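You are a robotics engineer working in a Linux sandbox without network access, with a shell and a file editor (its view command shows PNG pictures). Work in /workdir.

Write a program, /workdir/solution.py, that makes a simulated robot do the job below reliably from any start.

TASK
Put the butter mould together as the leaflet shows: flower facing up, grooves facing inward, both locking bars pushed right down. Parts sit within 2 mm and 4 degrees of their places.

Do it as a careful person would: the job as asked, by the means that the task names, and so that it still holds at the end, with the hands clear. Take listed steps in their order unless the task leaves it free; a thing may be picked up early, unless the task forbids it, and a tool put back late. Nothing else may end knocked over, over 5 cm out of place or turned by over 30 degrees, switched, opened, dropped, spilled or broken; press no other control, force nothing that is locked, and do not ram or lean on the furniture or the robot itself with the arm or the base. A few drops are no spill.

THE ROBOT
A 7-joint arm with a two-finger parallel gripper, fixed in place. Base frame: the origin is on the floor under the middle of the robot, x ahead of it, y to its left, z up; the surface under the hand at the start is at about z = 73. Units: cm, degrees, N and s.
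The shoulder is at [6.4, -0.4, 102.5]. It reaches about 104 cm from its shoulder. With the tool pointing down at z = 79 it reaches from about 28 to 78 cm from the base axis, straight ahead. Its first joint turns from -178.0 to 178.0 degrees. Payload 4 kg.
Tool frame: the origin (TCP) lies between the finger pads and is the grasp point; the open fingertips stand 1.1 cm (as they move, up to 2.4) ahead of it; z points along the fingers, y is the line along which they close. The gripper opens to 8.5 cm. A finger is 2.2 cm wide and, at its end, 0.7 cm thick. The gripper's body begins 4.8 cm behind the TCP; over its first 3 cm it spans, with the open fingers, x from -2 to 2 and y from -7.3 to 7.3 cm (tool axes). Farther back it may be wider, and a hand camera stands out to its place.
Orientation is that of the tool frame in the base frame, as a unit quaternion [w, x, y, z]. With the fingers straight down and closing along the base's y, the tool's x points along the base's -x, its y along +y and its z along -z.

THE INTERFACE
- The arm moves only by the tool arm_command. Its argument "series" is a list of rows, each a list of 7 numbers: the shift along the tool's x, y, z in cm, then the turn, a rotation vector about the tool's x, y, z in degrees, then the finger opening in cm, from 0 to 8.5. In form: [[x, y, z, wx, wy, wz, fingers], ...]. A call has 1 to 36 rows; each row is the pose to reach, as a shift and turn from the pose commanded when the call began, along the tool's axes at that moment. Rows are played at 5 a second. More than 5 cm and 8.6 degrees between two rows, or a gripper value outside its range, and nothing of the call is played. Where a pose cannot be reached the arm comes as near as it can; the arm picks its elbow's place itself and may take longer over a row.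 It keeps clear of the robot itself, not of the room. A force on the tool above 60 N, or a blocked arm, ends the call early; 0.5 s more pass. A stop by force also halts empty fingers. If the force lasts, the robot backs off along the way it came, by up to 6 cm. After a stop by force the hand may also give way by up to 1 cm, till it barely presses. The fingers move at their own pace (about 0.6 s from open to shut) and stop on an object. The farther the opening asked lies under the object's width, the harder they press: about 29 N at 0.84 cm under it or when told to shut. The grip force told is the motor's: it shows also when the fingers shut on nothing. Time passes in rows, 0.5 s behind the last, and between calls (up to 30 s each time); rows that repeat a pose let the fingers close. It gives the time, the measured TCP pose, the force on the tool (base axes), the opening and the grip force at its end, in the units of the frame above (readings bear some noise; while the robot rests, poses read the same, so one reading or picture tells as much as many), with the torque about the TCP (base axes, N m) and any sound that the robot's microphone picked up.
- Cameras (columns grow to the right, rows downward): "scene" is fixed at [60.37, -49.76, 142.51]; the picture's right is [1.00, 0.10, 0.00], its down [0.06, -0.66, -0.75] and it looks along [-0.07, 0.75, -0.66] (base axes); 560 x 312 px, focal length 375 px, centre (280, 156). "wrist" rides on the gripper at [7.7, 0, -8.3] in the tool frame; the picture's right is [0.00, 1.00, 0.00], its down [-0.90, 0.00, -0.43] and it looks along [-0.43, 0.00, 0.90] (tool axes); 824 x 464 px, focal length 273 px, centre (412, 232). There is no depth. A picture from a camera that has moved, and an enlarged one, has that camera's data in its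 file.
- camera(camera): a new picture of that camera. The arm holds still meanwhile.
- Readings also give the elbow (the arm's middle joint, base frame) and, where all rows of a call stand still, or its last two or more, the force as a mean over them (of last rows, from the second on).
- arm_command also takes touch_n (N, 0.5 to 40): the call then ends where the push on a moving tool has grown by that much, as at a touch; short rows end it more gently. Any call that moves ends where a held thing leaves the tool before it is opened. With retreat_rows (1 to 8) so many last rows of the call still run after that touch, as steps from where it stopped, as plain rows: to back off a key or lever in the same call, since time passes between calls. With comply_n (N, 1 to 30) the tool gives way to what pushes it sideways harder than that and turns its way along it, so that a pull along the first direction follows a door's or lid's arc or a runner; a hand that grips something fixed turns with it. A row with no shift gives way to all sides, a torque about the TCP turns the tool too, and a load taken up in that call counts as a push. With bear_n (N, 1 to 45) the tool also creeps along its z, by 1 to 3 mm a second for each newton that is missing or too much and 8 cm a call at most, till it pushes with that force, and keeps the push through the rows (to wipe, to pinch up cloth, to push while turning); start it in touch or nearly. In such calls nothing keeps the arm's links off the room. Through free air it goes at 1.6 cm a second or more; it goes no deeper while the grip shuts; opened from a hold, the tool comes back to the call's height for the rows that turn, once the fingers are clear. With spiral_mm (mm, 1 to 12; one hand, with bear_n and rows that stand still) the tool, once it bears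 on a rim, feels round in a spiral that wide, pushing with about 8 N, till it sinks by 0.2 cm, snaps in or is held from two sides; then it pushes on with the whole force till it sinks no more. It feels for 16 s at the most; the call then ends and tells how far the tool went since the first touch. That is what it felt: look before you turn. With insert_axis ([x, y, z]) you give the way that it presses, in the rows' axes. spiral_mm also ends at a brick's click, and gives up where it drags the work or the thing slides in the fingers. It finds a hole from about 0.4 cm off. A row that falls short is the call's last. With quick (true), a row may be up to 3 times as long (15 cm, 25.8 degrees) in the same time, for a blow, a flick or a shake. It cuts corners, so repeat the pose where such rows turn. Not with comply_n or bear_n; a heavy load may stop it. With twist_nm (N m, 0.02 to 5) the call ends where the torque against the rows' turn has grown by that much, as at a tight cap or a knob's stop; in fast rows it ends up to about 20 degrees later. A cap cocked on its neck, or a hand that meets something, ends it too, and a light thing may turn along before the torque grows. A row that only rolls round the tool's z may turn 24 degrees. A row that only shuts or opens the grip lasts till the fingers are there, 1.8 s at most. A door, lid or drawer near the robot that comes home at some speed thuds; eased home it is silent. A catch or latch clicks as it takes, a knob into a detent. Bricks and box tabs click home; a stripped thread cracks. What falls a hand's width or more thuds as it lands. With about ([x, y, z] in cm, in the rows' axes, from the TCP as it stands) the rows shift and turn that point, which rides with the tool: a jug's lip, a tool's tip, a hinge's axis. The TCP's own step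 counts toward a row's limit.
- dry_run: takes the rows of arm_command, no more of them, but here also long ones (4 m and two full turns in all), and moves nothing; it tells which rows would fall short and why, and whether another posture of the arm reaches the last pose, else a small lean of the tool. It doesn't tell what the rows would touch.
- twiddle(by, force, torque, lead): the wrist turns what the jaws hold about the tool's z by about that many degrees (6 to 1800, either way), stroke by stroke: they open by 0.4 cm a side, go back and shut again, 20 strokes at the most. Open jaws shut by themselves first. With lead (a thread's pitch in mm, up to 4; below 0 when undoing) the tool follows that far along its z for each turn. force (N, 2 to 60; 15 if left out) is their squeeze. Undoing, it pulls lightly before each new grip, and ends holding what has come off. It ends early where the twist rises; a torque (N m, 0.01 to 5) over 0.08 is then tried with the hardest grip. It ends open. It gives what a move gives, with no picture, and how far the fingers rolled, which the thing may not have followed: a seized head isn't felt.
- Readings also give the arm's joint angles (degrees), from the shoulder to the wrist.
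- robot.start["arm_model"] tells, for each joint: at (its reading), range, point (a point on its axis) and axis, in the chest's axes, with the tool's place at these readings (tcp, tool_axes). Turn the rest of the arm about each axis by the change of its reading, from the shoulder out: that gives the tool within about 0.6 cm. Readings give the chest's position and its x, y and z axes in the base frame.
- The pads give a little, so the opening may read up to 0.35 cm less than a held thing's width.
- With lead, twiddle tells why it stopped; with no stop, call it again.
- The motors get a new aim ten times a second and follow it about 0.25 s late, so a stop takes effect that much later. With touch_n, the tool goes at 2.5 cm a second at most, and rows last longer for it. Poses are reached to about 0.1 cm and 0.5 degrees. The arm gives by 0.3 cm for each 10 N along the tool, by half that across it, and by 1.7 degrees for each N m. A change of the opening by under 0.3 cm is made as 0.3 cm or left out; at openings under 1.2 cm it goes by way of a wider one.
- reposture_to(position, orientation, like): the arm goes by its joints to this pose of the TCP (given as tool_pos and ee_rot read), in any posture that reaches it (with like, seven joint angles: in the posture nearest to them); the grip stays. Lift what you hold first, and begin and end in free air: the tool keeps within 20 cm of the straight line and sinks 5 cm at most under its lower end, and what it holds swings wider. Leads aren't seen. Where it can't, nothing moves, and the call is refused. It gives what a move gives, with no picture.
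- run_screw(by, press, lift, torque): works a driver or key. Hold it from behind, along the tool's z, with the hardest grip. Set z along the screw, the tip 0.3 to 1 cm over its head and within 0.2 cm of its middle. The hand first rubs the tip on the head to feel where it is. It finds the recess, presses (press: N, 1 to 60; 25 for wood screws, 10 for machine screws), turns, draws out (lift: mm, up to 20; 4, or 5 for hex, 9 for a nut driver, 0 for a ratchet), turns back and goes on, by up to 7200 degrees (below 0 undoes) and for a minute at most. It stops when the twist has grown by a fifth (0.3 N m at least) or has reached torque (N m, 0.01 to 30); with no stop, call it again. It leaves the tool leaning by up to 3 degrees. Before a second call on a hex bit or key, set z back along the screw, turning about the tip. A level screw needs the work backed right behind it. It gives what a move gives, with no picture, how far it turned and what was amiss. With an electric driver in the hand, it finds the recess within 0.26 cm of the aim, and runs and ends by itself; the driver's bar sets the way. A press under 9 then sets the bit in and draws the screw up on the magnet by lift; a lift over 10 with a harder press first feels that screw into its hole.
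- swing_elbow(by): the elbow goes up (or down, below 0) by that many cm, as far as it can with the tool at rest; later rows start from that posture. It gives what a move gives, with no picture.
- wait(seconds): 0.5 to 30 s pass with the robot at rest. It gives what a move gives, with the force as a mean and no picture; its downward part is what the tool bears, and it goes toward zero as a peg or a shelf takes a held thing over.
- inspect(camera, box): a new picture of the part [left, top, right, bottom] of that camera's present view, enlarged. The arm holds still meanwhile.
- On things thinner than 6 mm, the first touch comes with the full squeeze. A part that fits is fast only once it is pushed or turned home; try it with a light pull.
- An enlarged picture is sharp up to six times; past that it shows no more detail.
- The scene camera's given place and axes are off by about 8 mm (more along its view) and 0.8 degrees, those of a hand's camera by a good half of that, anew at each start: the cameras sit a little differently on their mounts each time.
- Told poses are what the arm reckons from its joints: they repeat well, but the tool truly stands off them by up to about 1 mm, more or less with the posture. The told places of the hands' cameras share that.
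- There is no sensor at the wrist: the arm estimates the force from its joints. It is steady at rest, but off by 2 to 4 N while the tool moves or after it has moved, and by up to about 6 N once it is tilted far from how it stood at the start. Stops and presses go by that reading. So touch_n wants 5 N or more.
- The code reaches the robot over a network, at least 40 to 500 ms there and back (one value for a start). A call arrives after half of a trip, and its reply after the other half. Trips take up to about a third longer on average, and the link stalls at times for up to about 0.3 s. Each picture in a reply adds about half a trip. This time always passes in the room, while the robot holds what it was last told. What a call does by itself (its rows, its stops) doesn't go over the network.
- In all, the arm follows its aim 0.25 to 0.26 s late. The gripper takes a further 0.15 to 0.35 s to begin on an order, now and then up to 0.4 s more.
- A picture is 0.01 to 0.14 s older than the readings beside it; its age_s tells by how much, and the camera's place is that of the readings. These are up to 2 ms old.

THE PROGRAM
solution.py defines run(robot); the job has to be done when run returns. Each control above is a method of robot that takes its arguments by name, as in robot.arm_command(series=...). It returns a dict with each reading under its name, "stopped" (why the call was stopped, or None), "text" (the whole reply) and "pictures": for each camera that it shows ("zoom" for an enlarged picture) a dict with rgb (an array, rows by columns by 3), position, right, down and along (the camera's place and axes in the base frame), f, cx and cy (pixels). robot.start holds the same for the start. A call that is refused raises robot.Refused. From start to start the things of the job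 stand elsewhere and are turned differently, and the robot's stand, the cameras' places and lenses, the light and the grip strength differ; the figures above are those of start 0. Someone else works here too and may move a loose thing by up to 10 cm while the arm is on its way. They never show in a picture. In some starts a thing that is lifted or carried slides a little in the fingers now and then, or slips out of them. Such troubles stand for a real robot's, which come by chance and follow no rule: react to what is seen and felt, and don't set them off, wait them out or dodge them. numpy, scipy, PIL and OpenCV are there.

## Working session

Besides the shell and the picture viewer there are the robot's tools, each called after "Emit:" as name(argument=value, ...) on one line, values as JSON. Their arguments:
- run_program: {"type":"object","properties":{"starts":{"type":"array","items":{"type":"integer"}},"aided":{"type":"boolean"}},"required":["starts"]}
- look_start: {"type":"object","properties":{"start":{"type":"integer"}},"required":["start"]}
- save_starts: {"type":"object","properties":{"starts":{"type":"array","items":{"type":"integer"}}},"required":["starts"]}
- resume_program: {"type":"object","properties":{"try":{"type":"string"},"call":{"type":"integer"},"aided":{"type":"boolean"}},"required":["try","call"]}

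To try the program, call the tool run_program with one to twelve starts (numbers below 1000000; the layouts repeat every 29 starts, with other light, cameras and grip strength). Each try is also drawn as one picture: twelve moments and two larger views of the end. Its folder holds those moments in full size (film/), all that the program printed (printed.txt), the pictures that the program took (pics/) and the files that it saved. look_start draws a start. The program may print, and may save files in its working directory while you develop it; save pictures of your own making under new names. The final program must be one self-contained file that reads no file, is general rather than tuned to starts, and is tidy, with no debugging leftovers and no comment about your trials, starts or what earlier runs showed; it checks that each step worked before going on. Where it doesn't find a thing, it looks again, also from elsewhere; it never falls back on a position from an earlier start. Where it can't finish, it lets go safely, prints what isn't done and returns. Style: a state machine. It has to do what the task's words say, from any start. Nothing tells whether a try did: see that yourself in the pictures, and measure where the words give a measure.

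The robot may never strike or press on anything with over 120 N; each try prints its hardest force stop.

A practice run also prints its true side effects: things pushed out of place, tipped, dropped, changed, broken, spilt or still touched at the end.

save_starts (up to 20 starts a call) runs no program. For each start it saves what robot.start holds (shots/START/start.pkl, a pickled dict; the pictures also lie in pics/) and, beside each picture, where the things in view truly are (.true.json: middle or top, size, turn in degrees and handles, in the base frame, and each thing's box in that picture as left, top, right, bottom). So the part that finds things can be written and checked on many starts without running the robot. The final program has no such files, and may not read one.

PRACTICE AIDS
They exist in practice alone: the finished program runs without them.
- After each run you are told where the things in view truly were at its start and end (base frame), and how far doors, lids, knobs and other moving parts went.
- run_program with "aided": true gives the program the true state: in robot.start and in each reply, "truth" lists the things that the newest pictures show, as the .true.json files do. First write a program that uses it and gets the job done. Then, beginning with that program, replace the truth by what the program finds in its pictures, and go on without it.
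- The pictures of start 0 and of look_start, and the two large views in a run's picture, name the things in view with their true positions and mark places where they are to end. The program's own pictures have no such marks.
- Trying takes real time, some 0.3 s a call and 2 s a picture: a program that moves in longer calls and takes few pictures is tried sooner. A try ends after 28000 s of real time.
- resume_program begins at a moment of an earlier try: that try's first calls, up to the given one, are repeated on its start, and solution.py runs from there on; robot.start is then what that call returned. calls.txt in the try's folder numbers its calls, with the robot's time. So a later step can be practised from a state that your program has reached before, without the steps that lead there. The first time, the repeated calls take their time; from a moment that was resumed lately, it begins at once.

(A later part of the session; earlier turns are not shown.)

```bash
cd /workdir && cat src/4_table.py
```

```text
# ----------------------------------------------------------------------------
# What stands on the table
# ----------------------------------------------------------------------------

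TABLE_HEIGHT = 73.0
HALF_TURN = pose(turn=(0, 0, 180))
ORDER = [FLOWER, LONG, LONG, SHORT, SHORT, BAR, BAR]
STOCK = [LONG, LONG, SHORT, SHORT, LONG_REST, SHORT_REST, FLOWER, BAR, BAR]
RESTS = {LONG: LONG_REST, SHORT: SHORT_REST}
LOOSE_SPREAD = [0.6] * 3 + [6] * 3


def resting_spread(where, height=0.1, tilt=0.5):
    """Expected pose errors, in its own axes, of a thing that rests on something level."""
    axes = abs(where[:3, :3].T)
    return np.r_[axes @ [1, 1, height], axes @ [tilt, tilt, 5]]


def look_alikes(shape, where):
    """The different ways that a part can lie with its main block at about this pose."""
    middle = pose(shape.solids[0].mean(0))

    def turned(*turns):
        return [where @ middle @ pose(turn=turn) @ inverse(middle) for turn in turns]

    if shape is SHORT:
        return [max(turned((0, turn, 0), (0, turn + 180, 0)), key=lambda p: p[2, 2]) for turn in (0, 90)]
    return turned((0, 0, 0), (180, 0, 0), (0, 180, 0), (0, 0, 180))[:4 if shape is LONG else 2]


class Table:
    """The model of the work place, built from pictures."""

    def __init__(self):
        self.height, self.base, self.leaflet, self.off_top = TABLE_HEIGHT, None, None, None
        self.loose, self.placed = [], []

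    @property
    def bodies(self):
        return [b for b in (self.base, self.leaflet) if b] + self.loose + self.placed

    def without(self, *left_out):
        return [b for b in self.bodies if b not in left_out]

    # The base and the leaflet

    def spot_base(self, view, centre, reach):
        """The base as this view alone shows it, or None."""
        best, best_support = None, 0.85
        for where in search_upright([view], BASE, self.height, centre, reach, 2):
            body = Body(BASE, where)
            fit([view], {body: [1, 1, 1, 1, 1, 3]}, radii=(0.4, 0.3, 0.2, 0.1))
            value = support([view], body)
            if value > best_support:
                best, best_support = body, value
        return best

    def spot_leaflet(self, view):
        """The leaflet, which stands along one side of the base and leans away from it, or None."""
        lean, best, best_support = pose(turn=(-LEAFLET_LEAN, 0, 0)), None, 0.82
        for side in (self.base.pose, self.base.pose @ HALF_TURN):
            steps = itertools.product(np.arange(-18, 19, 1.5), range(5, 17), range(-15, 16, 3))
            poses = [side @ pose((x, y, 0), (0, 0, yaw)) @ lean for x, y, yaw in [(0, 11, 0), *steps]]
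            foot = search_poses([view], LEAFLET, poses, [self.base], blur=0.7) @ inverse(lean)
            steps = itertools.product(np.arange(-1.5, 1.6, 0.5), np.arange(-1.5, 1.6, 0.5), range(-3, 4))
            poses = [foot @ pose((x, y, 0), (0, 0, yaw)) @ lean for x, y, yaw in sorted(steps, key=norm)]
            body = Body(LEAFLET, search_poses([view], LEAFLET, poses, [self.base], blur=0.3))
            fit([view], {body: [1, 1, 0.3, 1, 0.5, 2]}, others=[self.base], radii=(0.5, 0.3, 0.2))
            value = support([view], body, [self.base])
            if value > best_support:
                best, best_support = body, value
        return best

    def calibrate_hand(self, views):
        """Finds the base's exact pose and the hand camera's mounting error. Returns whether they fit."""
        guess, used = self.base.pose, []
        guess = pose((*guess[:2, 3], self.height), (0, 0, bearing(guess[:3, 0])))
        for view in views:
            seen = self.spot_base(view, guess[:3, 3], 4)
            if seen:
                if seen.pose[:3, 0] @ guess[:3, 0] < 0:
                    seen.pose = seen.pose @ HALF_TURN
                view.drift = view.drift @ inverse(view.pose) @ guess @ inverse(seen.pose) @ view.pose
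                used.append(view)
        if len(used) < 4:
            return False
        base = Body(BASE, guess)
        fit(used, {base: [3, 3, 1, 0.1, 0.1, 4]}, radii=(0.2, 0.15, 0.12, 0.1, 0.08),
            drift=[0.015] * 3 + [0.02] * 3, calibrate=True)
        self.leaflet.pose = base.pose @ inverse(self.base.pose) @ self.leaflet.pose
        self.base, self.height = base, base.pose[2, 3]
        return max(norm(view.drift[:3, 3]) for view in used) < 0.25 and support(used, base) > 0.8

    def calibrate_scene(self, view):
        """Finds the fixed camera's mounting error. Returns whether the view shows the base."""
        seen = self.spot_base(view, self.base.centre, 5)
        if seen:
            if seen.pose[:3, 0] @ self.base.pose[:3, 0] < 0:
                seen.pose = seen.pose @ HALF_TURN
            view.camera.error = inverse(view.told) @ self.base.pose @ inverse(seen.pose) @ view.pose
            fit([view], {}, self.without(self.leaflet), [self.leaflet], radii=(0.4, 0.3, 0.2, 0.2), calibrate=True)
        return seen is not None

    # Loose things

    def meter(self, view):
        """Takes the bare table's brightness and colour in this view as the reference for tones."""
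        line = np.arange(-36, 36, 0.7)
        points = apply(self.base.pose, np.array(list(itertools.product(line, line[20:-20], [0]))))
        colours = view.read(view.image, view.project(points[view.shows(points, self.bodies)])[0])
        colours = colours[view.tone(colours, "wood") < 0.05]
        if len(colours) > 30:
            view.table_level = np.median(colours[:, 1])
        if len(colours) > 1000:
            view.camera.cast = np.median(-np.diff(colours), axis=0)
        return view

    def chart(self, views):
        """Notes where the table's top ends, or is taken up by things that the model doesn't have."""
        line = np.arange(-50, 51)
        points = apply(self.base.pose, np.array(list(itertools.product(line, line, [0]))))
        votes = 1.0 * (np.min([b.distance(points) for b in self.bodies], axis=0) < 1.5)
        for view in (v for v in views if v.table_level is not None):
            colours = view.read(view.image, view.project(points)[0])
            bare = (view.tone(colours, "wood") < 0.3) & (abs(colours[:, 1] - view.table_level) < 0.7)
            votes += view.shows(points, self.bodies) * (bare - 0.6)
        top = cv2.medianBlur(np.uint8(votes > 0).reshape(len(line), -1), 5)
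        regions = cv2.connectedComponents(top, connectivity=4)[1].ravel()
        self.off_top = cKDTree(points[regions != regions[len(regions) // 2], :2])

    def margin(self, points):
        """How far these points lie inside the table's top, seen from above."""
        charted = 50 - abs(apply(inverse(self.base.pose), points)[..., :2]).max(-1)
        return np.minimum(self.off_top.query(points[..., :2])[0], charted)

    def lacking(self, shape):
        return STOCK.count(shape) - sum(b.shape is shape for b in self.loose + self.placed)

    def upright_guesses(self, shape, views, centre, reach, floor):
        poses = search_upright(views, shape, self.height + floor, centre, reach, self.lacking(shape) + 3,
                               [self.leaflet])
        poses += [b.pose @ pose((0, side * REST_Y, -REST_FLOOR))
                  for b in self.loose if RESTS.get(b.shape) is shape for side in SIDES]
        return poses + [p @ HALF_TURN for p in poses if shape is LONG]

    def fallen_guesses(self, shape, views):
        return [p for where in search_fallen(views, shape, self.height, 6, self.bodies)
                for p in look_alikes(shape, where)]

    def rate(self, body, views, spread):
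        """Fits the body to the views, and tells how well they bear it out."""
        others = self.without(body)
        fit(views, {body: spread}, others=others, radii=(0.25, 0.15, 0.1))
        skin = body.skin
        lowest = skin[:, 2].min() - self.height
        afloat = lowest > LONG_REST.size[2] + 0.4 and all(b.distance(skin).min() > 0.5 for b in self.placed + self.loose
                                                          if b is not body)
        drawn = self.leaflet.distance(skin).min() < -0.6 or self.leaflet.distance(body.centre) < 0.3
        return 0 if lowest < -0.4 or afloat or drawn else support(views, body, others)

    def second_thoughts(self, body, views):
        """The poses that the body's is easily mistaken for: slid along one of its axes, or turned over."""
        poses = look_alikes(body.shape, body.pose)
        for axis, size in zip(np.eye(3), body.shape.size):
            for side in SIDES:
                slid = [body.pose @ pose(side * step * axis) for step in np.arange(0.4, 1 + size / 2, 0.2)]
                poses.append(search_poses(views, body.shape, slid, self.bodies))
        return poses

    def best_fits(self, shape, guesses, views):
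        """Bodies fitted at these guessed poses, each with its support; the best few are followed up."""
        def rated(poses):
            bodies = [Body(shape, where) for where in poses]
            pairs = [(self.rate(b, views, LOOSE_SPREAD), b) for b in bodies]
            return [(value, b) for value, b in pairs if value and not any(map(b.overlaps, self.bodies))]

        pairs, followed = rated(guesses), []
        for _ in range(6):
            pairs.sort(key=lambda pair: -pair[0])
            fresh = [b for _, b in pairs if all(norm(b.corners - f.corners).max() > 0.4 for f in followed)]
            if not fresh or (followed and pairs[0][0] > 0.9):
                break
            followed.append(fresh[0])
            pairs += rated(self.second_thoughts(fresh[0], views))
        return sorted(pairs, key=lambda pair: -pair[0])

    def adopt(self, rated, needed):
        """Adds the best of these (support, body) pairs to the model, as far as such things are lacking."""
        for value, body in sorted(rated, key=lambda pair: -pair[0]):
            if value > needed and self.lacking(body.shape) and not any(map(body.overlaps, self.bodies)):
                self.loose.append(body)

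    def take_stock(self, views):
        """Finds the rests and the parts as they stand before the work."""
        for shape in dict.fromkeys(STOCK):
            guesses = self.upright_guesses(shape, views, self.base.centre, 42, REST_FLOOR * (shape in RESTS))
            bodies = [Body(shape, where) for where in guesses]
            self.adopt([(self.rate(b, views, resting_spread(b.pose)), b) for b in bodies], 0.6)

    def refind(self, part, view):
        """The part's pose in a close view, if it is still at about the same spot; else None."""
        shape, others, guesses, rated = part.shape, self.without(part), [part.pose], []
        upright = part.pose[2, 2] > 0.998
        if upright:
            for where in search_upright([view], shape, part.pose[2, 3], part.centre, 3, 2, [self.leaflet]):
                where = where if where[:3, 0] @ part.pose[:3, 0] > 0 else where @ HALF_TURN
                guesses += [where, where @ HALF_TURN] if shape is LONG else [where]
        for body in (Body(shape, where) for where in guesses):
            spread = resting_spread(body.pose) if upright else [0.05] * 3 + [0.5] * 3
            fit([view], {body: spread}, others=others, radii=(0.25, 0.15, 0.1))
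            rated.append((support([view], body, others), body.pose))
        value, where = max(rated, key=lambda pair: pair[0])
        return where if value > (0.7 if upright else 0.55) else None

    def revise(self, views, centre, reach):
        """Brings the model up to date with close views of one region."""
        self.register(views)
        for view in views:
            floor = view.at_heights(np.dstack(np.meshgrid(*map(np.arange, view.size))), self.height).reshape(-1, 3)
            over_table = (self.margin(floor) > 1.2) & ~self.leaflet.hides(floor, view.pose[:3, 3])
            view.over_table = np.uint8(over_table).reshape(view.clear.shape)
        doubtful = [b for b in self.loose + self.topmost if norm((b.centre - centre)[:2]) < reach
                    and (self.rate(b, views, LOOSE_SPREAD) < 0.8 or b in self.placed and not self.seated(b))]
        self.loose, self.placed = ([b for b in some if b not in doubtful] for some in (self.loose, self.placed))
        for shape in dict.fromkeys(STOCK):
            for lacking in range(self.lacking(shape), 0, -1):
                guesses = [b.pose for b in doubtful if b.shape is shape]
                for floor in {0, REST_FLOOR * (shape in RESTS)}:
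                    guesses += self.upright_guesses(shape, views, centre, reach, floor)
                if shape in ORDER:
                    guesses += self.fallen_guesses(shape, views)
                if shape is self.due:
                    guesses += self.free_places(shape)
                self.adopt(self.best_fits(shape, guesses, views)[:1], 0.65)
                if self.lacking(shape) == lacking:
                    break

    # The mould

    @property
    def due(self):
        """The shape that comes next, or None."""
        return next((s for s in ORDER if sum(b.shape is s for b in self.placed) < ORDER.count(s)), None)

    @property
    def topmost(self):
        """The parts of the mould that no later part shuts in."""
        return [b for b in self.placed if b.shape is self.placed[-1].shape]

    def in_the_way(self):
        """The loose parts that lie on the base or the mould."""
        space = box(BASE.size[0], BASE.size[1], BASE_TOP - 0.5, 30)
        return [b for b in self.loose if b.shape in ORDER
                and box_distance(apply(inverse(self.base.pose), b.skin), space).min() < -0.5]

    def next_parts(self):
        """The loose parts to choose from: first those on the mould, then fallen ones, and none from under another."""
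        due = [b for b in self.loose if b.shape is self.due]
        parts = self.in_the_way() or [b for b in due if b.pose[2, 2] < 0.9] or due
        return [b for b in parts if not any(o.centre[2] > b.centre[2] and b.distance(o.skin).min() < 0.3 for o in parts)]

    def places(self, shape):
        """Where parts of this shape belong, as the mould stands now."""
        base = self.base.pose
        if shape is FLOWER:
            return [base @ pose((0, 0, BASE_TOP - TENON))]
        if shape is LONG:
            return [side @ pose((0, -SLOT_Y, BASE_TOP - SLOT_DEPTH)) for side in (base, base @ HALF_TURN)]
        boards = [inverse(base) @ b.pose for b in self.placed if b.shape is LONG]
        boards.sort(key=lambda board: board[1, 3])
        x = GROOVE_X if shape is SHORT else NOTCH_X
        height = BASE_TOP if shape is SHORT else BASE_TOP - SLOT_DEPTH + BOARD_HEIGHT - 2 * NOTCH_DEPTH
        places = []
        for side in SIDES:
            a, b = (apply(board, (s * x, 0, BOARD_HEIGHT)) for board, s in zip(boards, (side, -side)))
            places.append(base @ pose((*(a + b)[:2] / 2, height), (0, 0, bearing(b - a))))
        return places

    def place_of(self, part):
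        """The place nearest to the part, turned the way that the part is."""
        place = min(self.places(part.shape), key=lambda p: norm(p[:3, 3] - part.pose[:3, 3]))
        backward = part.shape is not LONG and place[:3, 0] @ part.pose[:3, 0] < 0
        return place @ HALF_TURN if backward else place

    def top_offsets(self, part):
        """How far the corners of the part's top are from where they belong."""
        top = corners(part.shape.bounds)[1::2]
        return apply(part.pose, top) - apply(self.place_of(part), top)

    def seated(self, part, height=0.22):
        offsets = self.top_offsets(part)
        return norm(offsets[:, :2]).max() < 0.35 and abs(offsets[:, 2]).max() < height

    def free_places(self, shape):
        """The places of this shape that are still empty, in every way that the part may be turned there."""
        taken = [b.pose[:3, 3] for b in self.placed if b.shape is shape]
        free = [p for p in self.places(shape) if all(norm(p[:3, 3] - t) > 3 for t in taken)]
        return free if shape is LONG else free + [p @ HALF_TURN for p in free]

    def register(self, views, free=None, others=(), slack=1.0, radii=(0.25, 0.15, 0.1, 0.06, 0.05)):
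        """Ties the views to the base, and measures the parts of the mould and the free bodies in them."""
        for part in self.placed:
            if part.shape is not LONG:
                part.pose = self.place_of(part)
        play = {b: slack * np.array([0.05, 0.03, 0.02, 0.15, 0.05, 0.1]) for b in self.placed}
        others = [self.leaflet, *self.loose, *others]
        fit(views, {**play, **(free or {})}, [self.base], others, radii, drift=[0.1] * 6)
```

```bash
cd /workdir && cat src/5_plan.py
```

```text
# ----------------------------------------------------------------------------
# Planning: grips and free routes
# ----------------------------------------------------------------------------

# How far the fingertips reach down a part's faces, how far above its place it begins to engage,
# and how far above its place the fingers have to let it go.
GRIP_DEPTH = {FLOWER: 1.45, LONG: 3.0, SHORT: 3.0, BAR: 1.5}
ENTRY = {FLOWER: TENON, LONG: SLOT_DEPTH, SHORT: SHORT.size[2], BAR: NOTCH_DEPTH}
LET_GO = {FLOWER: 0, LONG: 0, SHORT: 0, BAR: 0.62}

# The ways to set a part down, each with the number of turns that it then still needs.
STANCES = [(pose(), 0), (pose(turn=(0, 90, 0)), 1), (pose(turn=(0, -90, 0)), 1),
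           (pose(turn=(180, 0, 0)), 2), (pose(turn=(90, 0, 0)), 2), (pose(turn=(-90, 0, 0)), 2)]


@dataclass
class Move:
    """How one part is to be moved: the tool's pose in the part's frame, the openings and the goal.

    The goal is either the part's place in the mould or, for a fresh grip, a free spot on the table.
    At the end of its reach the hand comes in askew by a few degrees, and the part gives way to the pads.
    """
    part: Body
    grip: np.ndarray
    width: float
    skew: float = 0.0
    opening: float = OPEN
    goal: np.ndarray = None
    into_mould: bool = False

    @property
    def pick(self):
        pads = self.grip @ pose((0, 0, fingertip(self.width) - 0.7))
        turn = pose(pads[:3, 3], (self.skew, 0, 0)) @ pose(-pads[:3, 3])
        return self.part.pose @ turn @ self.grip

    @property
    def entry(self):
        return ENTRY[self.part.shape] if self.into_mould else 0

    @property
    def let_go(self):
        return LET_GO[self.part.shape] if self.into_mould else 0


def skews_for(width, step):
    """The skews at which both pads still get at a part of this width."""
    return [skew for skew in sorted(range(-18, 19, step), key=abs) if abs(skew) * width < 36]


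def top_grip(shape, depth, tilt=0, flip=0, shift=0):
    """A grip across an upright part."""
    return (pose((shift, 0, shape.bounds[1, 2] - depth), (0, tilt, 0)) @ pose(turn=(0, 0, flip)) @ DOWN
            @ pose((0, 0, -fingertip(shape.size[1]))))


def insecurity(shape, grip, width):
    """How poorly the pads hold the part in this grip: by a small area, or far from its middle."""
    pad = np.array(list(itertools.product(np.arange(-1, 1.1, 0.2), [0], fingertip(width) - np.arange(0.1, 3.6, 0.2))))
    touching = np.all([shape.contains(apply(grip, pad + [0, s * (width / 2 - 0.05), 0])) for s in SIDES], axis=0)
    area = 0.04 * touching.sum()
    if area < 0.5:
        return np.inf
    return (1.5 + norm(apply(grip, pad[touching].mean(0)) - shape.centre)) / area


def any_grips(part):
    """Steep grips across the part as it lies, each with its insecurity and its width."""
    shape = part.shape
    floor = part.skin[:, 2].min() + 0.15
    for axis, angle in itertools.product(np.flatnonzero(shape.size < OPEN - 1), range(0, 360, 15)):
        width = shape.size[axis]
        turn = pose()
        turn[:3, :3] = np.roll(np.eye(3), axis - 1, axis=0)
        turn = turn @ pose(turn=(0, angle, 0))
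        if not any(steep(part.pose @ turn @ pose(turn=(skew, 0, 0))) for skew in skews_for(width, 18)):
            continue
        corner_tips = [(x, y, 0) for x in (-1.1, 1.1) for y in (-width / 2, width / 2)]
        spans = [np.linspace(-1, 1, 7 if size > 4 else 5) * max(size / 2 - 0.3, 0.8) for size in shape.size]
        spans[axis], tried = [0], []
        for offset in itertools.product(*spans):
            tip = pose(shape.centre + offset) @ turn
            room = (apply(part.pose @ tip, corner_tips)[:, 2].min() - floor) / -(part.pose @ tip)[2, 2]
            grip = tip @ pose((0, 0, min(room, 0) - fingertip(width)))
            if all(norm(grip[:3, 3] - other) > 0.3 for other in tried):
                tried.append(grip[:3, 3])
                poor = insecurity(shape, grip, width)
                yield from ((poor, grip @ flip, width) for flip in (pose(), HALF_TURN))


class Planner:
    def __init__(self, arm, table):
        self.arm, self.table = arm, table
        self.failed = []  # tool poses in which a part could not be taken
        self.drags = []   # from where and which way parts have been dragged

    def clearance(self, tool, gap, bodies, load=None):
        """The least distance of the arm, the hand and its load (points in the tool frame) from all else."""
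        points = hand_skin(round(gap, 1))
        points = apply(tool, points if load is None else np.r_[points, load])
        least = min(points[:, 2].min() - self.table.height,
                    self.table.leaflet.distance(self.arm.links(tool)).min() - 5.5)
        for body in bodies:
            near = points[norm(points - body.centre) < norm(body.shape.size) / 2 + 4]
            if len(near):
                least = min(least, body.distance(near).min() - (1.0 if body.shape is LEAFLET else 0))
        return least

    def lowest(self, tool, load=None):
        points = hand_skin(0.0)
        return apply(tool, points if load is None else np.r_[points, load])[:, 2].min()

    def headroom(self, part, tool):
        """How far the hand has to rise from this pose to be above the part."""
        return max(part.corners[:, 2].max() + 2 - self.lowest(tool), 3)

    def route(self, goal, load=None):
        """Poses to the goal that keep clear of everything: up, across and down. A load is carried low."""
        start, bodies, gap = self.arm.aim, self.table.bodies, max(self.arm.gap, self.arm.opening)
        wanted = min(2.0, *(self.clearance(p, gap, bodies, load) - 0.3 for p in (start, goal)))
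        aside = self.table.leaflet.pose[:3, 1] * [-1, -1, 0]
        best, best_clearance = None, min(0.2, wanted)
        ways = [(12.5, 0), (12.5, 6), (18, 0), (18, 10), (24, 6), (32, 0), (38, 0)]
        for level, detour in ways if load is None else [(5, 0), (8, 0), (10, 0)] + ways:
            waypoints = []
            for end in (start, goal):
                over = self.arm.in_reach(raised(end, max(self.table.height + level - self.lowest(end, load), 0)))
                waypoints.append([over, self.arm.in_reach(pose(detour * aside) @ over)][:2 if detour else 1])
            poses = self.arm.trace(waypoints[0] + waypoints[1][::-1] + [goal], 3.0)
            if all(self.arm.reaches(p, -0.5) for p in poses[1:]):
                clearance = min(self.clearance(p, gap, bodies, load) for p in poses)
                if clearance >= wanted:
                    return poses
                if clearance > best_clearance:
                    best, best_clearance = poses, clearance
        if best is None:
            raise Trouble("no free route")
        return best

    def room(self, tool, gaps, bodies, lift):
        """The clearance of the hand at work in this pose; none if it is out of reach there or above."""
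        if not (self.arm.reaches(tool) and self.arm.reaches(raised(tool, lift))):
            return -np.inf
        return min(self.clearance(withdrawn(tool, h), gap, bodies) for gap in gaps for h in (0, lift / 2, lift))

    def slips_over(self, part, grip, width):
        """Whether the hand gets into this grip from above with only its pads at the part."""
        tool, points = part.pose @ grip, hand_skin(width, pads=False)
        return all(part.distance(apply(withdrawn(tool, h), points)).min() > 0.05
                   for h in np.arange(0, self.headroom(part, tool), 1.5))

    def can_take(self, move, needed):
        """Whether the hand has room for the move's grip; if so, the move gets the widest opening that fits."""
        others, width = self.table.without(move.part), move.width
        if any(norm(between(tool, move.pick) / np.repeat([1.5, 20], 3)) < 1 for tool in self.failed):
            return False
        for move.opening in (min(width + 2.0, OPEN), width + 1.2)[:1 if move.skew else 2]:
            if self.room(move.pick, (width, move.opening), others, 3.0) >= needed:
                return self.slips_over(move.part, inverse(move.part.pose) @ move.pick, width)
        return False

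    def room_at_goal(self, move):
        seat = raised(move.goal, move.let_go) @ move.grip
        return self.room(seat, (move.width, move.width + 0.8), self.table.without(move.part), move.entry + 2)

    def roll_cost(self, tool):
        roll = abs(self.arm.roll(tool))
        return roll / 200 + 3 * ramp(roll, 150, 170)

    def fitting(self, parts):
        """The best way to take one of these like parts and fit it into the mould, or None."""
        shape, options = parts[0].shape, []
        goals = self.table.free_places(shape)
        tilts, shifts = (0, 8, -8, 16, -16, 24, -24, 32, -32, 40, -40), (0, 0.7, -0.7, 1.5, -1.5, 2.5, -2.5)
        skews = [0] if shape in RESTS else skews_for(shape.size[1], 6)
        for tilt, flip, shift, share, skew in itertools.product(tilts, (0, 180), shifts, (1, 0.7), skews):
            corner = 1.1 * abs(np.sin(np.radians(tilt))) if shape.size[2] < 4 else 0
            grip = top_grip(shape, share * GRIP_DEPTH[shape] - corner / 2, tilt, flip, shift)
            cost = abs(tilt) / 8 + abs(shift) + 5 * (1 - share) + abs(skew) / 1.5
            for part, goal in itertools.product(parts, goals):
                options.append((cost, Move(part, grip, shape.size[1], skew, goal=goal, into_mould=True)))
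        options = [(cost + self.roll_cost(move.pick) + self.roll_cost(move.goal @ move.grip), move)
                   for cost, move in options
                   if steep(move.pick) and self.arm.reaches(move.pick) and self.arm.reaches(move.goal @ move.grip)]
        options.sort(key=lambda option: option[0])
        for needed, (_, move) in itertools.product((0.25, 0.05), options):
            if self.can_take(move, needed) and self.room_at_goal(move) >= min(needed, 0.1):
                return move
        return None

    def shifting(self, part):
        """The best way to take the part and set it down on the table, nearer to upright; or None."""
        moves = [(poor / 2 + abs(skew) / 8, Move(part, grip, width, skew))
                 for poor, grip, width in any_grips(part) for skew in skews_for(width, 18)
                 if poor < 3.5 + 2.5 * len(self.drags)]
        moves = [(cost + 2 * move.pick[2, 2] + self.roll_cost(move.pick), move)
                 for cost, move in moves if steep(move.pick) and self.arm.reaches(move.pick)]
        return self.setting_down(moves, lambda move: self.can_take(move, 0.05))

    def free_spots(self, part, stance):
        """Poses for the part in this stance on the bare table, with their costs, the best first."""
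        table, shape, spots = self.table, part.shape, []
        low = apply(stance, corners(shape.bounds))[:, 2].min()
        standing = pose(-np.r_[apply(stance, shape.centre)[:2], low]) @ stance
        outline = apply(standing, box_skin(shape.bounds, 2.0)) * [1, 1, 0] + [0, 0, 1]
        for x, y in itertools.product(range(-45, 46, 3), repeat=2):
            centre = np.r_[apply(table.base.pose, (x, y, 0))[:2], table.height]
            if table.margin(centre) > 4:
                spots += [pose(centre, (0, 0, yaw)) for yaw in range(0, 360, 30)]
        points = np.array([apply(spot, outline) for spot in spots])
        free = np.min([b.distance(points).min(1) for b in table.without(part)] + [table.margin(points).min(1) - 1], 0)
        order = [i for i in np.argsort(-free) if free[i] > 2]
        return [(8 / free[i], spots[i] @ standing) for i in order[:400]]

    def setting_down(self, moves, possible=lambda move: True):
        """Of these (cost, move) pairs, the possible one that sets its part down best, with that goal; or None."""
        for turns in range(3):
            options = []
            for stance in (stance for stance, needs in STANCES if needs == turns):
                usable = [(cost + 3 * (stance @ move.grip)[2, 2], move) for cost, move in moves
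                          if steep(stance @ move.grip)]
                usable = (pair for pair in sorted(usable, key=lambda pair: pair[0])
                          if self.lowest(stance @ pair[1].grip) - 0.1 > apply(stance, pair[1].part.shape.skin)[:, 2].min()
                          and possible(pair[1]))
                usable = list(itertools.islice(usable, 8))
                spots = self.free_spots(usable[0][1].part, stance) if usable else []
                for (cost, move), (spot_cost, goal) in itertools.product(usable, spots):
                    changed = turns < 2 or abs(goal[:3, 0] @ move.part.pose[:3, 0]) < 0.8
                    if changed and self.arm.reaches(goal @ move.grip, 2):
                        options.append((cost + spot_cost + self.roll_cost(goal @ move.grip), move, goal))
            for _, move, goal in sorted(options, key=lambda option: option[0])[:1500]:
                move = replace(move, goal=goal, into_mould=False)
                if self.stays_handy(move, turns):
                    return move
        return None

    def stays_handy(self, move, turns):
        """Whether the hand has room to set the part down at its goal, and to take it up from there."""
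        shape, others = move.part.shape, self.table.without(move.part)
        grips = [(move.grip, move.width)]
        if turns < 2:
            grip = next(g for g in (top_grip(shape, 1, tilt) for tilt in (0, 40, -40)) if steep(move.goal @ g))
            grips.append((grip, shape.size[1]))
        for grip, width in grips:
            tool, points = move.goal @ grip, apply(move.goal @ grip, hand_skin(OPEN))
            if (not self.arm.reaches(tool, 2) or self.room(tool, (min(width + 2, OPEN),), others, 3) < 0.1
                    or (self.table.margin(points[points[:, 2] < self.table.height + 6]) < 1.5).any()):
                return False
        return self.slips_over(Body(shape, move.goal), move.grip, move.width)

    def dragging(self, part):
        """A pose in which the shut fingers bear on top of the part, and the level shift that frees it most."""
        table, others, skin = self.table, self.table.without(part), part.skin

        def gaps(shift):
            """From each point of the shifted part to each other body, and to the table's rim."""
            return np.array([b.distance(skin + shift) for b in others] + [table.margin(skin + shift) - 1])

        shifts, least = [], np.minimum(gaps(0).min(1) - 0.2, 0.3)
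        for angle in np.radians(np.arange(0, 360, 10)):
            way = np.array([np.cos(angle), np.sin(angle), 0])
            tried = sum(norm(part.centre - start) < 1.5 and way @ old_way > 0.7 for start, old_way in self.drags)
            for distance in range(1, 15):
                free = gaps(distance * way)
                if (free.min(1) < least).any():
                    break
                cramped = np.sqrt(np.mean(ramp(free.min(0), 4, 0) ** 2))
                shifts.append((8 * cramped + distance / 10 + max(3 - distance, 0) + 3 * tried, distance * way))
        touches = []
        for along in (0, -0.2, 0.2, -0.35, 0.35):
            plumb = apply(part.pose, part.shape.centre + [along * part.shape.size[0], 0, 0])
            plumb = plumb + np.outer(np.arange(10, -1, -0.1), [0, 0, 1])
            top = plumb[part.shape.contains(apply(inverse(part.pose), plumb)).argmax()]
            for azimuth, (x, y) in itertools.product(range(0, 360, 30), [(0, 0), (20, 0), (-20, 0), (0, 20), (0, -20)]):
                tool = tool_pose(top, azimuth, (x, y, 0)) @ pose((0, 0, -fingertip(0)))
                if self.room(tool, (0,), others, 3) > 0.2 and self.slips_over(part, inverse(part.pose) @ tool, 0):
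                    touches.append((8 * abs(along) + abs(x + y) / 20 + self.roll_cost(tool), tool))
        options = [(a + 2 * b, tool, shift) for a, tool in touches for b, shift in shifts]
        for _, tool, shift in sorted(options, key=lambda option: option[0])[:1500]:
            if all(self.room(pose(share * shift) @ tool, (0,), others, 3) > 0.2 for share in (1, 0.75, 0.5, 0.25)):
                self.drags.append((part.centre, shift / norm(shift)))
                return tool, shift
        self.drags.append((part.centre, np.zeros(3)))
        raise Trouble(f"there is no way to take the {part.shape.name}")

    def pressing(self, part):
        """The pose in which the shut fingers bear on the middle of the part when it is right down."""
        place, others = self.table.place_of(part), self.table.without(part)
        options = []
        for tilt, flip in itertools.product(range(-40, 41, 8), (0, 180)):
            tool = place @ pose((0, 0, part.shape.size[2]), (0, tilt, 0)) @ pose(turn=(0, 0, flip)) @ DOWN
            tool = tool @ pose((-1.1 * np.clip(-10 * tool[2, 0], -1, 1), 0, -fingertip(0)))
            if self.room(tool, (0,), others, 3) > 0.3:
                turn = abs(self.arm.roll(tool) - self.arm.last_joint)
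                options.append((abs(tilt) / 8 + turn / 100 + self.roll_cost(tool), tool))
        if not options:
            raise Trouble(f"the {part.shape.name} is out of reach")
        return min(options, key=lambda option: option[0])[1]
```

```bash
cd /workdir && cat src/6_job.py
```

```text
# ----------------------------------------------------------------------------
# The job, as a state machine
# ----------------------------------------------------------------------------

# Survey stops, in the base's frame: wrist roll, eye, target and whether wide and enlarged pictures are taken.
SURVEY = [(110, (-8, 4), (0, 0), False, True), (15, (-16, 2), (-12, -3), True, False),
          (0, (0, -14), (0, -3), True, True), (0, (0, 8), (0, 0), True, True),
          (-15, (18, 0), (14, -3), True, False), (-110, (8, 4), (0, 0), False, True)]
EYE_HEIGHT = 42
SEARCH_REACH = 14
MOST_SETBACKS, MOST_PRESSES = 24, 2


class State(Enum):
    UNTWIST = auto()    # bring the arm into its plain posture
    ORIENT = auto()     # find the base and the leaflet
    CALIBRATE = auto()  # measure the base, the cameras and the loose things
    CHOOSE = auto()     # plan the next move
    APPROACH = auto()   # go over the part and look at it again
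    GRASP = auto()
    CARRY = auto()
    ALIGN = auto()      # see how the part sits in the fingers, and bring it over its goal
    LOWER = auto()
    RELEASE = auto()
    PRESS = auto()      # push a locking bar right down, or any part that stands too high
    CHECK = auto()      # see that the part sits at its place
    VERIFY = auto()     # see that the whole mould is right
    DRAG = auto()       # pull a hemmed-in part into the open
    RECOVER = auto()    # after any trouble: empty the hand and lift it clear
    SEARCH = auto()     # find what has moved or fallen
    REPORT = auto()
    DONE = auto()


class Job:
    """Each state is the method of its name, which returns the next state or raises Trouble."""

    def __init__(self, robot):
        self.robot, self.arm, self.table = robot, Arm(robot), Table()
        self.planner = Planner(self.arm, self.table)
        self.move = self.seat = self.last_seen = None
        self.setbacks, self.misses, self.presses, self.verified = 0, 0, 0, False

    def run(self, state=State.UNTWIST):
        while state is not State.DONE:
            try:
                state = getattr(self, state.name.lower())()
            except (Trouble, self.robot.Refused) as trouble:
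                print(f"{state.name.lower()}: {trouble}")
                self.setbacks += 1
                state = State.RECOVER if self.setbacks < MOST_SETBACKS + 4 else State.REPORT

    # Moving and looking

    @property
    def load(self):
        """Points on the held part, in the tool frame."""
        return apply(inverse(self.move.grip), self.move.part.shape.skin) if self.arm.holding else None

    def travel(self, goal, opening=None):
        poses = self.planner.route(goal, self.load)
        stopped = self.arm.play(poses + poses[-1:] * 2, opening)
        if stopped:
            raise Trouble(f"the arm stopped on its way: {stopped}")
        if not self.arm.holding:
            self.arm.keep_elbow_up()

    def lift(self):
        """Raises the held part until it is free of what it stood in."""
        arm = self.arm
        free = (h for h in (3, 5, 7)
                if self.planner.clearance(raised(arm.aim, h), arm.gap, self.table.bodies, self.load) > 0.4)
        arm.move(arm.in_reach(raised(arm.aim, next(free, 9))), stride=0.6)

    def back_away(self):
        """Takes the open fingers up and off the part."""
        height = self.planner.headroom(self.move.part, self.arm.aim) + 1
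        self.arm.move(withdrawn(self.arm.aim, 3), self.arm.in_reach(withdrawn(self.arm.aim, height)), stride=0.8)

    def overviews(self):
        """Views of the whole work place: the first picture, then fresh ones from other poses."""
        arm = self.arm
        yield View(arm.scene.picture, arm.scene)
        yield arm.snap_scene()
        for swing in (0, 20, -40):
            turn = pose(arm.shoulder) @ pose(turn=(0, 0, swing)) @ pose(-arm.shoulder)
            arm.rise_to(TABLE_HEIGHT + EYE_HEIGHT)
            arm.move(arm.in_reach(turn @ arm.aim))
            yield arm.snap_scene()
            yield arm.snap()

    def look_around(self, centre, reach):
        """Close views of a region of the table from four sides."""
        arm, axes, views = self.arm, self.table.base.pose[:3, :2], []
        centre = np.r_[centre[:2], self.table.height + 3]
        region = centre + corners(box(2 * reach, 2 * reach, 0, 1))
        for offset in ((-14, 0), (0, -14), (14, 0), (0, 10)):
            self.travel(arm.vantage(centre, centre + axes @ offset + [0, 0, EYE_HEIGHT - 3], 0), OPEN)
            views.append(self.table.meter(arm.snap(region)))
        return views

    def measure_held(self):
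        """Sees how the part sits in the fingers, and from that the tool's reading with the part at its goal."""
        arm, table, move = self.arm, self.table, self.move
        part = move.part
        part.pose = arm.tool @ inverse(move.grip)
        around = np.r_[part.corners, table.base.corners]
        views = self.views = [arm.snap(around), arm.snap_scene(around)]
        table.register(views, others=[part], radii=(0.25, 0.15, 0.1))
        pads = pose((0, 0, fingertip(move.width) - 1.2))
        spread = np.kron(np.eye(2), abs(move.grip[:3, :3])) @ [0.3, 0.08, 0.3, 0.3, 3, 0.4]
        rated = []
        for scope in (1, 3):
            slides = itertools.product(np.arange(-1.5, 1.6, 0.15), np.arange(-0.6, 2.2, 0.15), np.arange(-12, 13, 1.5))
            slides = sorted(scope * np.array(list(slides)), key=norm)
            poses = [views[0].tool @ pads @ pose((x, 0, z), (0, pitch, 0)) @ inverse(move.grip @ pads)
                     for x, z, pitch in slides]
            part.pose = search_poses(views, part.shape, poses, table.bodies, blur=0.08 * scope)
            table.register(views, {part: spread}, radii=(0.15 * scope, 0.1 * scope, 0.1, 0.07, 0.05, 0.05))
            rated.append((edge_support(views, part, table.bodies), part.pose))
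            if rated[-1][0] > 0.8:
                break
        value, part.pose = max(rated, key=lambda pair: pair[0])
        if value < 0.55:
            raise Trouble(f"the {part.shape.name} is not seen in the fingers")
        move.grip = inverse(part.pose) @ views[0].tool
        if move.into_mould:
            move.goal = table.place_of(part)
        self.seat = arm.tool @ inverse(views[0].tool) @ move.goal @ move.grip

    @property
    def needs_pressing(self):
        return self.presses < MOST_PRESSES and not all(map(self.table.seated, self.table.placed))

    # Finding things

    def untwist(self):
        if self.arm.twisted:
            self.arm.rise_to(TABLE_HEIGHT + EYE_HEIGHT)
            self.arm.untwist()
        if self.arm.twisted:
            raise Trouble("the arm does not come into its plain posture")
        return State.SEARCH if self.table.off_top else State.ORIENT

    def orient(self):
        table = self.table
        for view in self.overviews():
            middle = view.at_heights(view.size / 2, [TABLE_HEIGHT])[0]
            base = table.base = table.spot_base(view, middle, 45)
            if base:
                if base.pose[:3, 1] @ (base.centre - self.arm.shoulder) < 0:
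                    base.pose = base.pose @ HALF_TURN
                table.leaflet = table.spot_leaflet(view)
                if table.leaflet:
                    return State.CALIBRATE
        print("The base and the leaflet were not found.")
        return State.REPORT

    def calibrate(self):
        arm, table = self.arm, self.table
        base, wide, enlarged = table.base.pose, [], []
        for roll, eye, target, take_wide, take_enlarged in SURVEY[::1 if arm.last_joint > 0 else -1]:
            self.travel(arm.vantage(apply(base, (*target, 2)), apply(base, (*eye, EYE_HEIGHT)), roll))
            if take_wide:
                wide.append(arm.snap())
            if take_enlarged:
                enlarged.append(arm.snap(apply(base, corners(BASE.bounds * [1.15, 1.3, 1]))))
        if not table.calibrate_hand(wide + enlarged):
            raise Trouble("the hand camera's pictures of the base do not agree")
        table.loose = []
        table.take_stock([table.meter(view) for view in wide])
        if not any(table.calibrate_scene(view) for view in self.overviews() if view.camera is arm.scene):
            raise Trouble("the fixed camera does not show the base")
        table.chart(wide)
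        return State.SEARCH if any(map(table.lacking, ORDER)) else State.CHOOSE

    def search(self):
        table = self.table
        if self.setbacks >= MOST_SETBACKS:
            return State.REPORT
        spots = [apply(table.base.pose, (x, y, 0)) for y in (-8, 12) for x in (0, 20, -20, 36)]
        spots = [spot for spot in spots if table.margin(spot) > 1 and table.leaflet.distance(spot) > 4]
        if self.last_seen is not None:
            spots = [self.last_seen] + sorted(spots, key=lambda spot: norm(spot - self.last_seen))
        for spot in spots:
            self.views = self.look_around(spot, SEARCH_REACH + 4)
            table.revise(self.views, spot, SEARCH_REACH)
            if not any(map(table.lacking, ORDER)) and all(map(table.seated, table.topmost)):
                break
        return State.CHOOSE

    # Putting a part in

    def choose(self):
        table, planner, shape = self.table, self.planner, self.table.due
        if self.needs_pressing:
            return State.PRESS
        if shape is None:
            return State.VERIFY
        for part in table.loose:
            if part.shape is shape and table.seated(part):
                table.loose.remove(part)
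                table.placed.append(part)
                return State.PRESS if shape is BAR else State.CHOOSE
        parts = table.next_parts()
        if not parts:
            self.setbacks += MOST_SETBACKS // 4
            raise Trouble(f"no {shape.name} was found")
        if len(planner.failed) > 2:
            return State.DRAG
        due = [b for b in parts if b.shape is shape]
        self.move = (due and planner.fitting(due)) or next(filter(None, map(planner.shifting, parts)), None)
        if not self.move:
            return State.DRAG
        self.last_seen = self.move.part.centre
        return State.APPROACH

    def drag(self):
        arm, part = self.arm, self.table.next_parts()[0]
        self.move, self.last_seen, self.planner.failed = None, part.centre, []
        self.setbacks += 2
        touch, shift = self.planner.dragging(part)
        self.travel(arm.in_reach(raised(touch, self.planner.headroom(part, touch))), 0)
        arm.move(raised(touch, 1.5), stride=0.8, touch_n=8)
        arm.move(raised(touch, -1), stride=0.25, touch_n=6)
        arm.rub(shift)
        arm.move(arm.in_reach(raised(arm.aim, self.planner.headroom(part, arm.aim))), stride=0.8)
        part.pose = pose(shift) @ part.pose
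        self.last_seen = part.centre
        return State.SEARCH

    def approach(self):
        arm, table, move = self.arm, self.table, self.move
        part = move.part
        self.planner.failed.append(move.pick)
        self.travel(arm.in_reach(withdrawn(move.pick, self.planner.headroom(part, move.pick))), move.opening)
        self.planner.failed.pop()
        view = table.meter(arm.snap())
        self.views = [view]
        seen = table.refind(part, view)
        if seen is None:
            table.loose.remove(part)
            raise Trouble(f"the {part.shape.name} is not where it was")
        change = between(part.pose, seen)
        part.pose = arm.tool @ inverse(view.tool) @ seen
        return State.GRASP if norm(change[:3]) < 0.5 and norm(change[3:]) < 4 else State.CHOOSE

    def grasp(self):
        arm, move = self.arm, self.move
        self.planner.failed.append(move.pick)
        if arm.move(withdrawn(move.pick, 3), move.pick, stride=1.0, touch_n=10) and norm(
                between(arm.tool, move.pick)[:3]) > 0.25:
            raise Trouble(f"the fingers met something on their way to the {move.part.shape.name}")
        arm.set_fingers(move.width - 1.2)
        if abs(arm.gap - move.width) > 0.3:
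            raise Trouble(f"the fingers did not close on the {move.part.shape.name}")
        arm.holding, self.planner.failed, self.planner.drags = True, [], []
        move.grip = move.grip @ inverse(move.pick) @ arm.tool
        self.table.loose.remove(move.part)
        self.lift()
        return State.CARRY

    def carry(self):
        move = self.move
        self.travel(self.arm.in_reach(raised(move.goal, move.entry + 3.2) @ move.grip))
        self.misses = 0
        return State.ALIGN

    def align(self):
        arm, move = self.arm, self.move
        for _ in range(5):
            self.measure_held()
            if move.into_mould and self.needs_pressing:
                raise Trouble("a part of the mould has been pushed out of its place")
            hover = raised(self.seat, move.entry + 0.6)
            step = between(arm.tool, hover)
            if norm(step[:3]) < 0.4 and norm(step[3:]) < 1.2:
                arm.true_up(hover)
                return State.LOWER
            if not arm.reaches(hover, -0.5) or self.planner.clearance(
                    raised(self.seat, move.let_go), move.width, self.table.bodies) < -0.15:
                raise Trouble(f"the {move.part.shape.name} sits badly in the fingers")
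            arm.move(raised(hover, max(arm.tool[2, 3] - hover[2, 3], 0)), hover, stride=0.6, touch_n=12)
        raise Trouble(f"the {move.part.shape.name} does not come to rest over its goal")

    def lower(self):
        arm, move = self.arm, self.move
        seat = arm.unturned(self.seat, inverse(move.grip)[:3, 3])
        bottom = raised(seat, move.let_go - (0.1 if move.into_mould else 0.25))
        # A part that is deep in its grooves is never drawn out again: it would take the long boards along.
        low_enough = max(move.let_go + 0.2, move.entry - 1.5)

        def height():
            return arm.tool[2, 3] - self.seat[2, 3]

        arm.move(raised(seat, move.entry + 0.3), bottom, stride=0.25, touch_n=6)
        if move.let_go + 0.2 < height() < move.entry - 0.3:
            arm.move(bottom, stride=0.25, touch_n=12)
        if height() > low_enough:
            self.measure_held()
        if low_enough < height() < move.entry + 0.2:
            arm.feel_in()
        if height() <= low_enough:
            return State.RELEASE
        self.misses += 1
        arm.move(raised(self.seat, max(move.entry, height()) + 0.7), stride=0.5)
        if self.misses > 4:
            self.table.loose = [b for b in self.table.loose if b.shape is not move.part.shape]
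            raise Trouble(f"the {move.part.shape.name} does not go down")
        return State.ALIGN

    def release(self):
        arm, move = self.arm, self.move
        move.part.pose, arm.holding = arm.tool @ inverse(move.grip), False
        arm.set_fingers(move.width + 0.8)
        self.back_away()
        self.last_seen = move.part.centre
        if not move.into_mould:
            move.part.pose = look_alikes(move.part.shape, move.part.pose)[0]
            self.table.loose.append(move.part)
            self.setbacks += 1
            return State.SEARCH
        move.part.pose, self.presses = move.goal, 0
        self.table.placed.append(move.part)
        return State.PRESS if move.part.shape is BAR else State.CHECK

    def press(self):
        arm, table = self.arm, self.table
        part = next((b for b in table.placed if not table.seated(b)), table.placed[-1])
        self.presses += 1
        home = self.planner.pressing(part)
        over = raised(home, max(table.top_offsets(part)[:, 2].max(), 0) + 2)
        if norm(between(arm.tool, over)[3:]) > 20 or norm(between(arm.tool, over)[:3]) > 6:
            self.travel(arm.in_reach(raised(over, 2)))
        arm.set_fingers(0)
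        for force in (20, 35) if part.shape is BAR else (15,):
            arm.move(over, stride=0.8)
            arm.move(raised(home, -force / 20), stride=0.25, touch_n=force)
            if arm.tool[2, 3] - home[2, 3] < 0.15:
                break
        arm.move(arm.in_reach(raised(over, 2)), stride=0.8)
        arm.set_fingers(3)
        return State.CHECK

    def check(self):
        arm, table = self.arm, self.table
        mould = np.concatenate([b.corners for b in table.placed + [table.base]])
        views = self.views = [arm.snap(mould), arm.snap_scene(mould)]
        part = table.placed.pop()
        table.register(views, others=[part], slack=4, radii=(0.25, 0.15, 0.1))
        entry = ENTRY[part.shape]
        heights = [raised(table.place_of(part), height) for height in np.arange(0, entry + 1, 0.1)]
        part.pose = search_poses(views, part.shape, heights, table.bodies, blur=0.08)
        table.register(views, {part: [0.2] * 3 + [1.5] * 3})
        only_high = self.presses < MOST_PRESSES and table.seated(part, height=entry - 0.2)
        if not (table.seated(part) or only_high) or support(views, part, table.bodies) < 0.7:
            table.loose.append(part)
            self.last_seen = part.centre
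            raise Trouble(f"the {part.shape.name} does not sit at its place")
        table.placed.append(part)
        return State.CHOOSE

    # Ending

    def verify(self):
        table = self.table
        views = self.views = self.look_around(table.base.centre, 13)
        table.register(views, slack=4)
        amiss = [b for b in table.placed if not table.seated(b) or support(views, b, table.without(b)) < 0.5]
        if amiss and all(b in table.topmost for b in amiss):
            table.placed = [b for b in table.placed if b not in amiss]
            table.loose += amiss
            raise Trouble("a locking bar is not right down")
        for part in amiss:
            print(f"One {part.shape.name} is not seen at its place, and later parts shut it in.")
        self.verified = not amiss
        return State.REPORT

    def recover(self):
        arm, move = self.arm, self.move
        if arm.holding:
            if move.into_mould:
                self.lift()
                self.move = self.planner.setting_down([(0, move)]) or move
                if self.move is not move:
                    return State.CARRY
            move.into_mould = False
            arm.move(raised(arm.aim, self.table.height - arm.aim[2, 3]), stride=0.5, touch_n=6)
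            return State.RELEASE
        if move and move.part not in self.table.bodies and arm.opening < move.width:
            self.last_seen = apply(arm.tool @ inverse(move.grip), move.part.shape.centre)
        elif move and arm.opening < move.width:
            arm.set_fingers(move.opening)
        height = TABLE_HEIGHT + 20 - self.planner.lowest(arm.tool)
        if height > 0:
            arm.move(withdrawn(arm.aim, min(height, 3)), arm.in_reach(withdrawn(arm.aim, height)), stride=1.5)
        return State.UNTWIST if self.setbacks < MOST_SETBACKS else State.REPORT

    def report(self):
        left = list(ORDER)
        for part in self.table.placed:
            left.remove(part.shape)
        if self.verified:
            print("The butter mould is put together.")
        else:
            print("Not done:", ", ".join(shape.name for shape in left) or "the mould did not pass its last check")
        return State.DONE


def run(robot):
    Job(robot).run()
```

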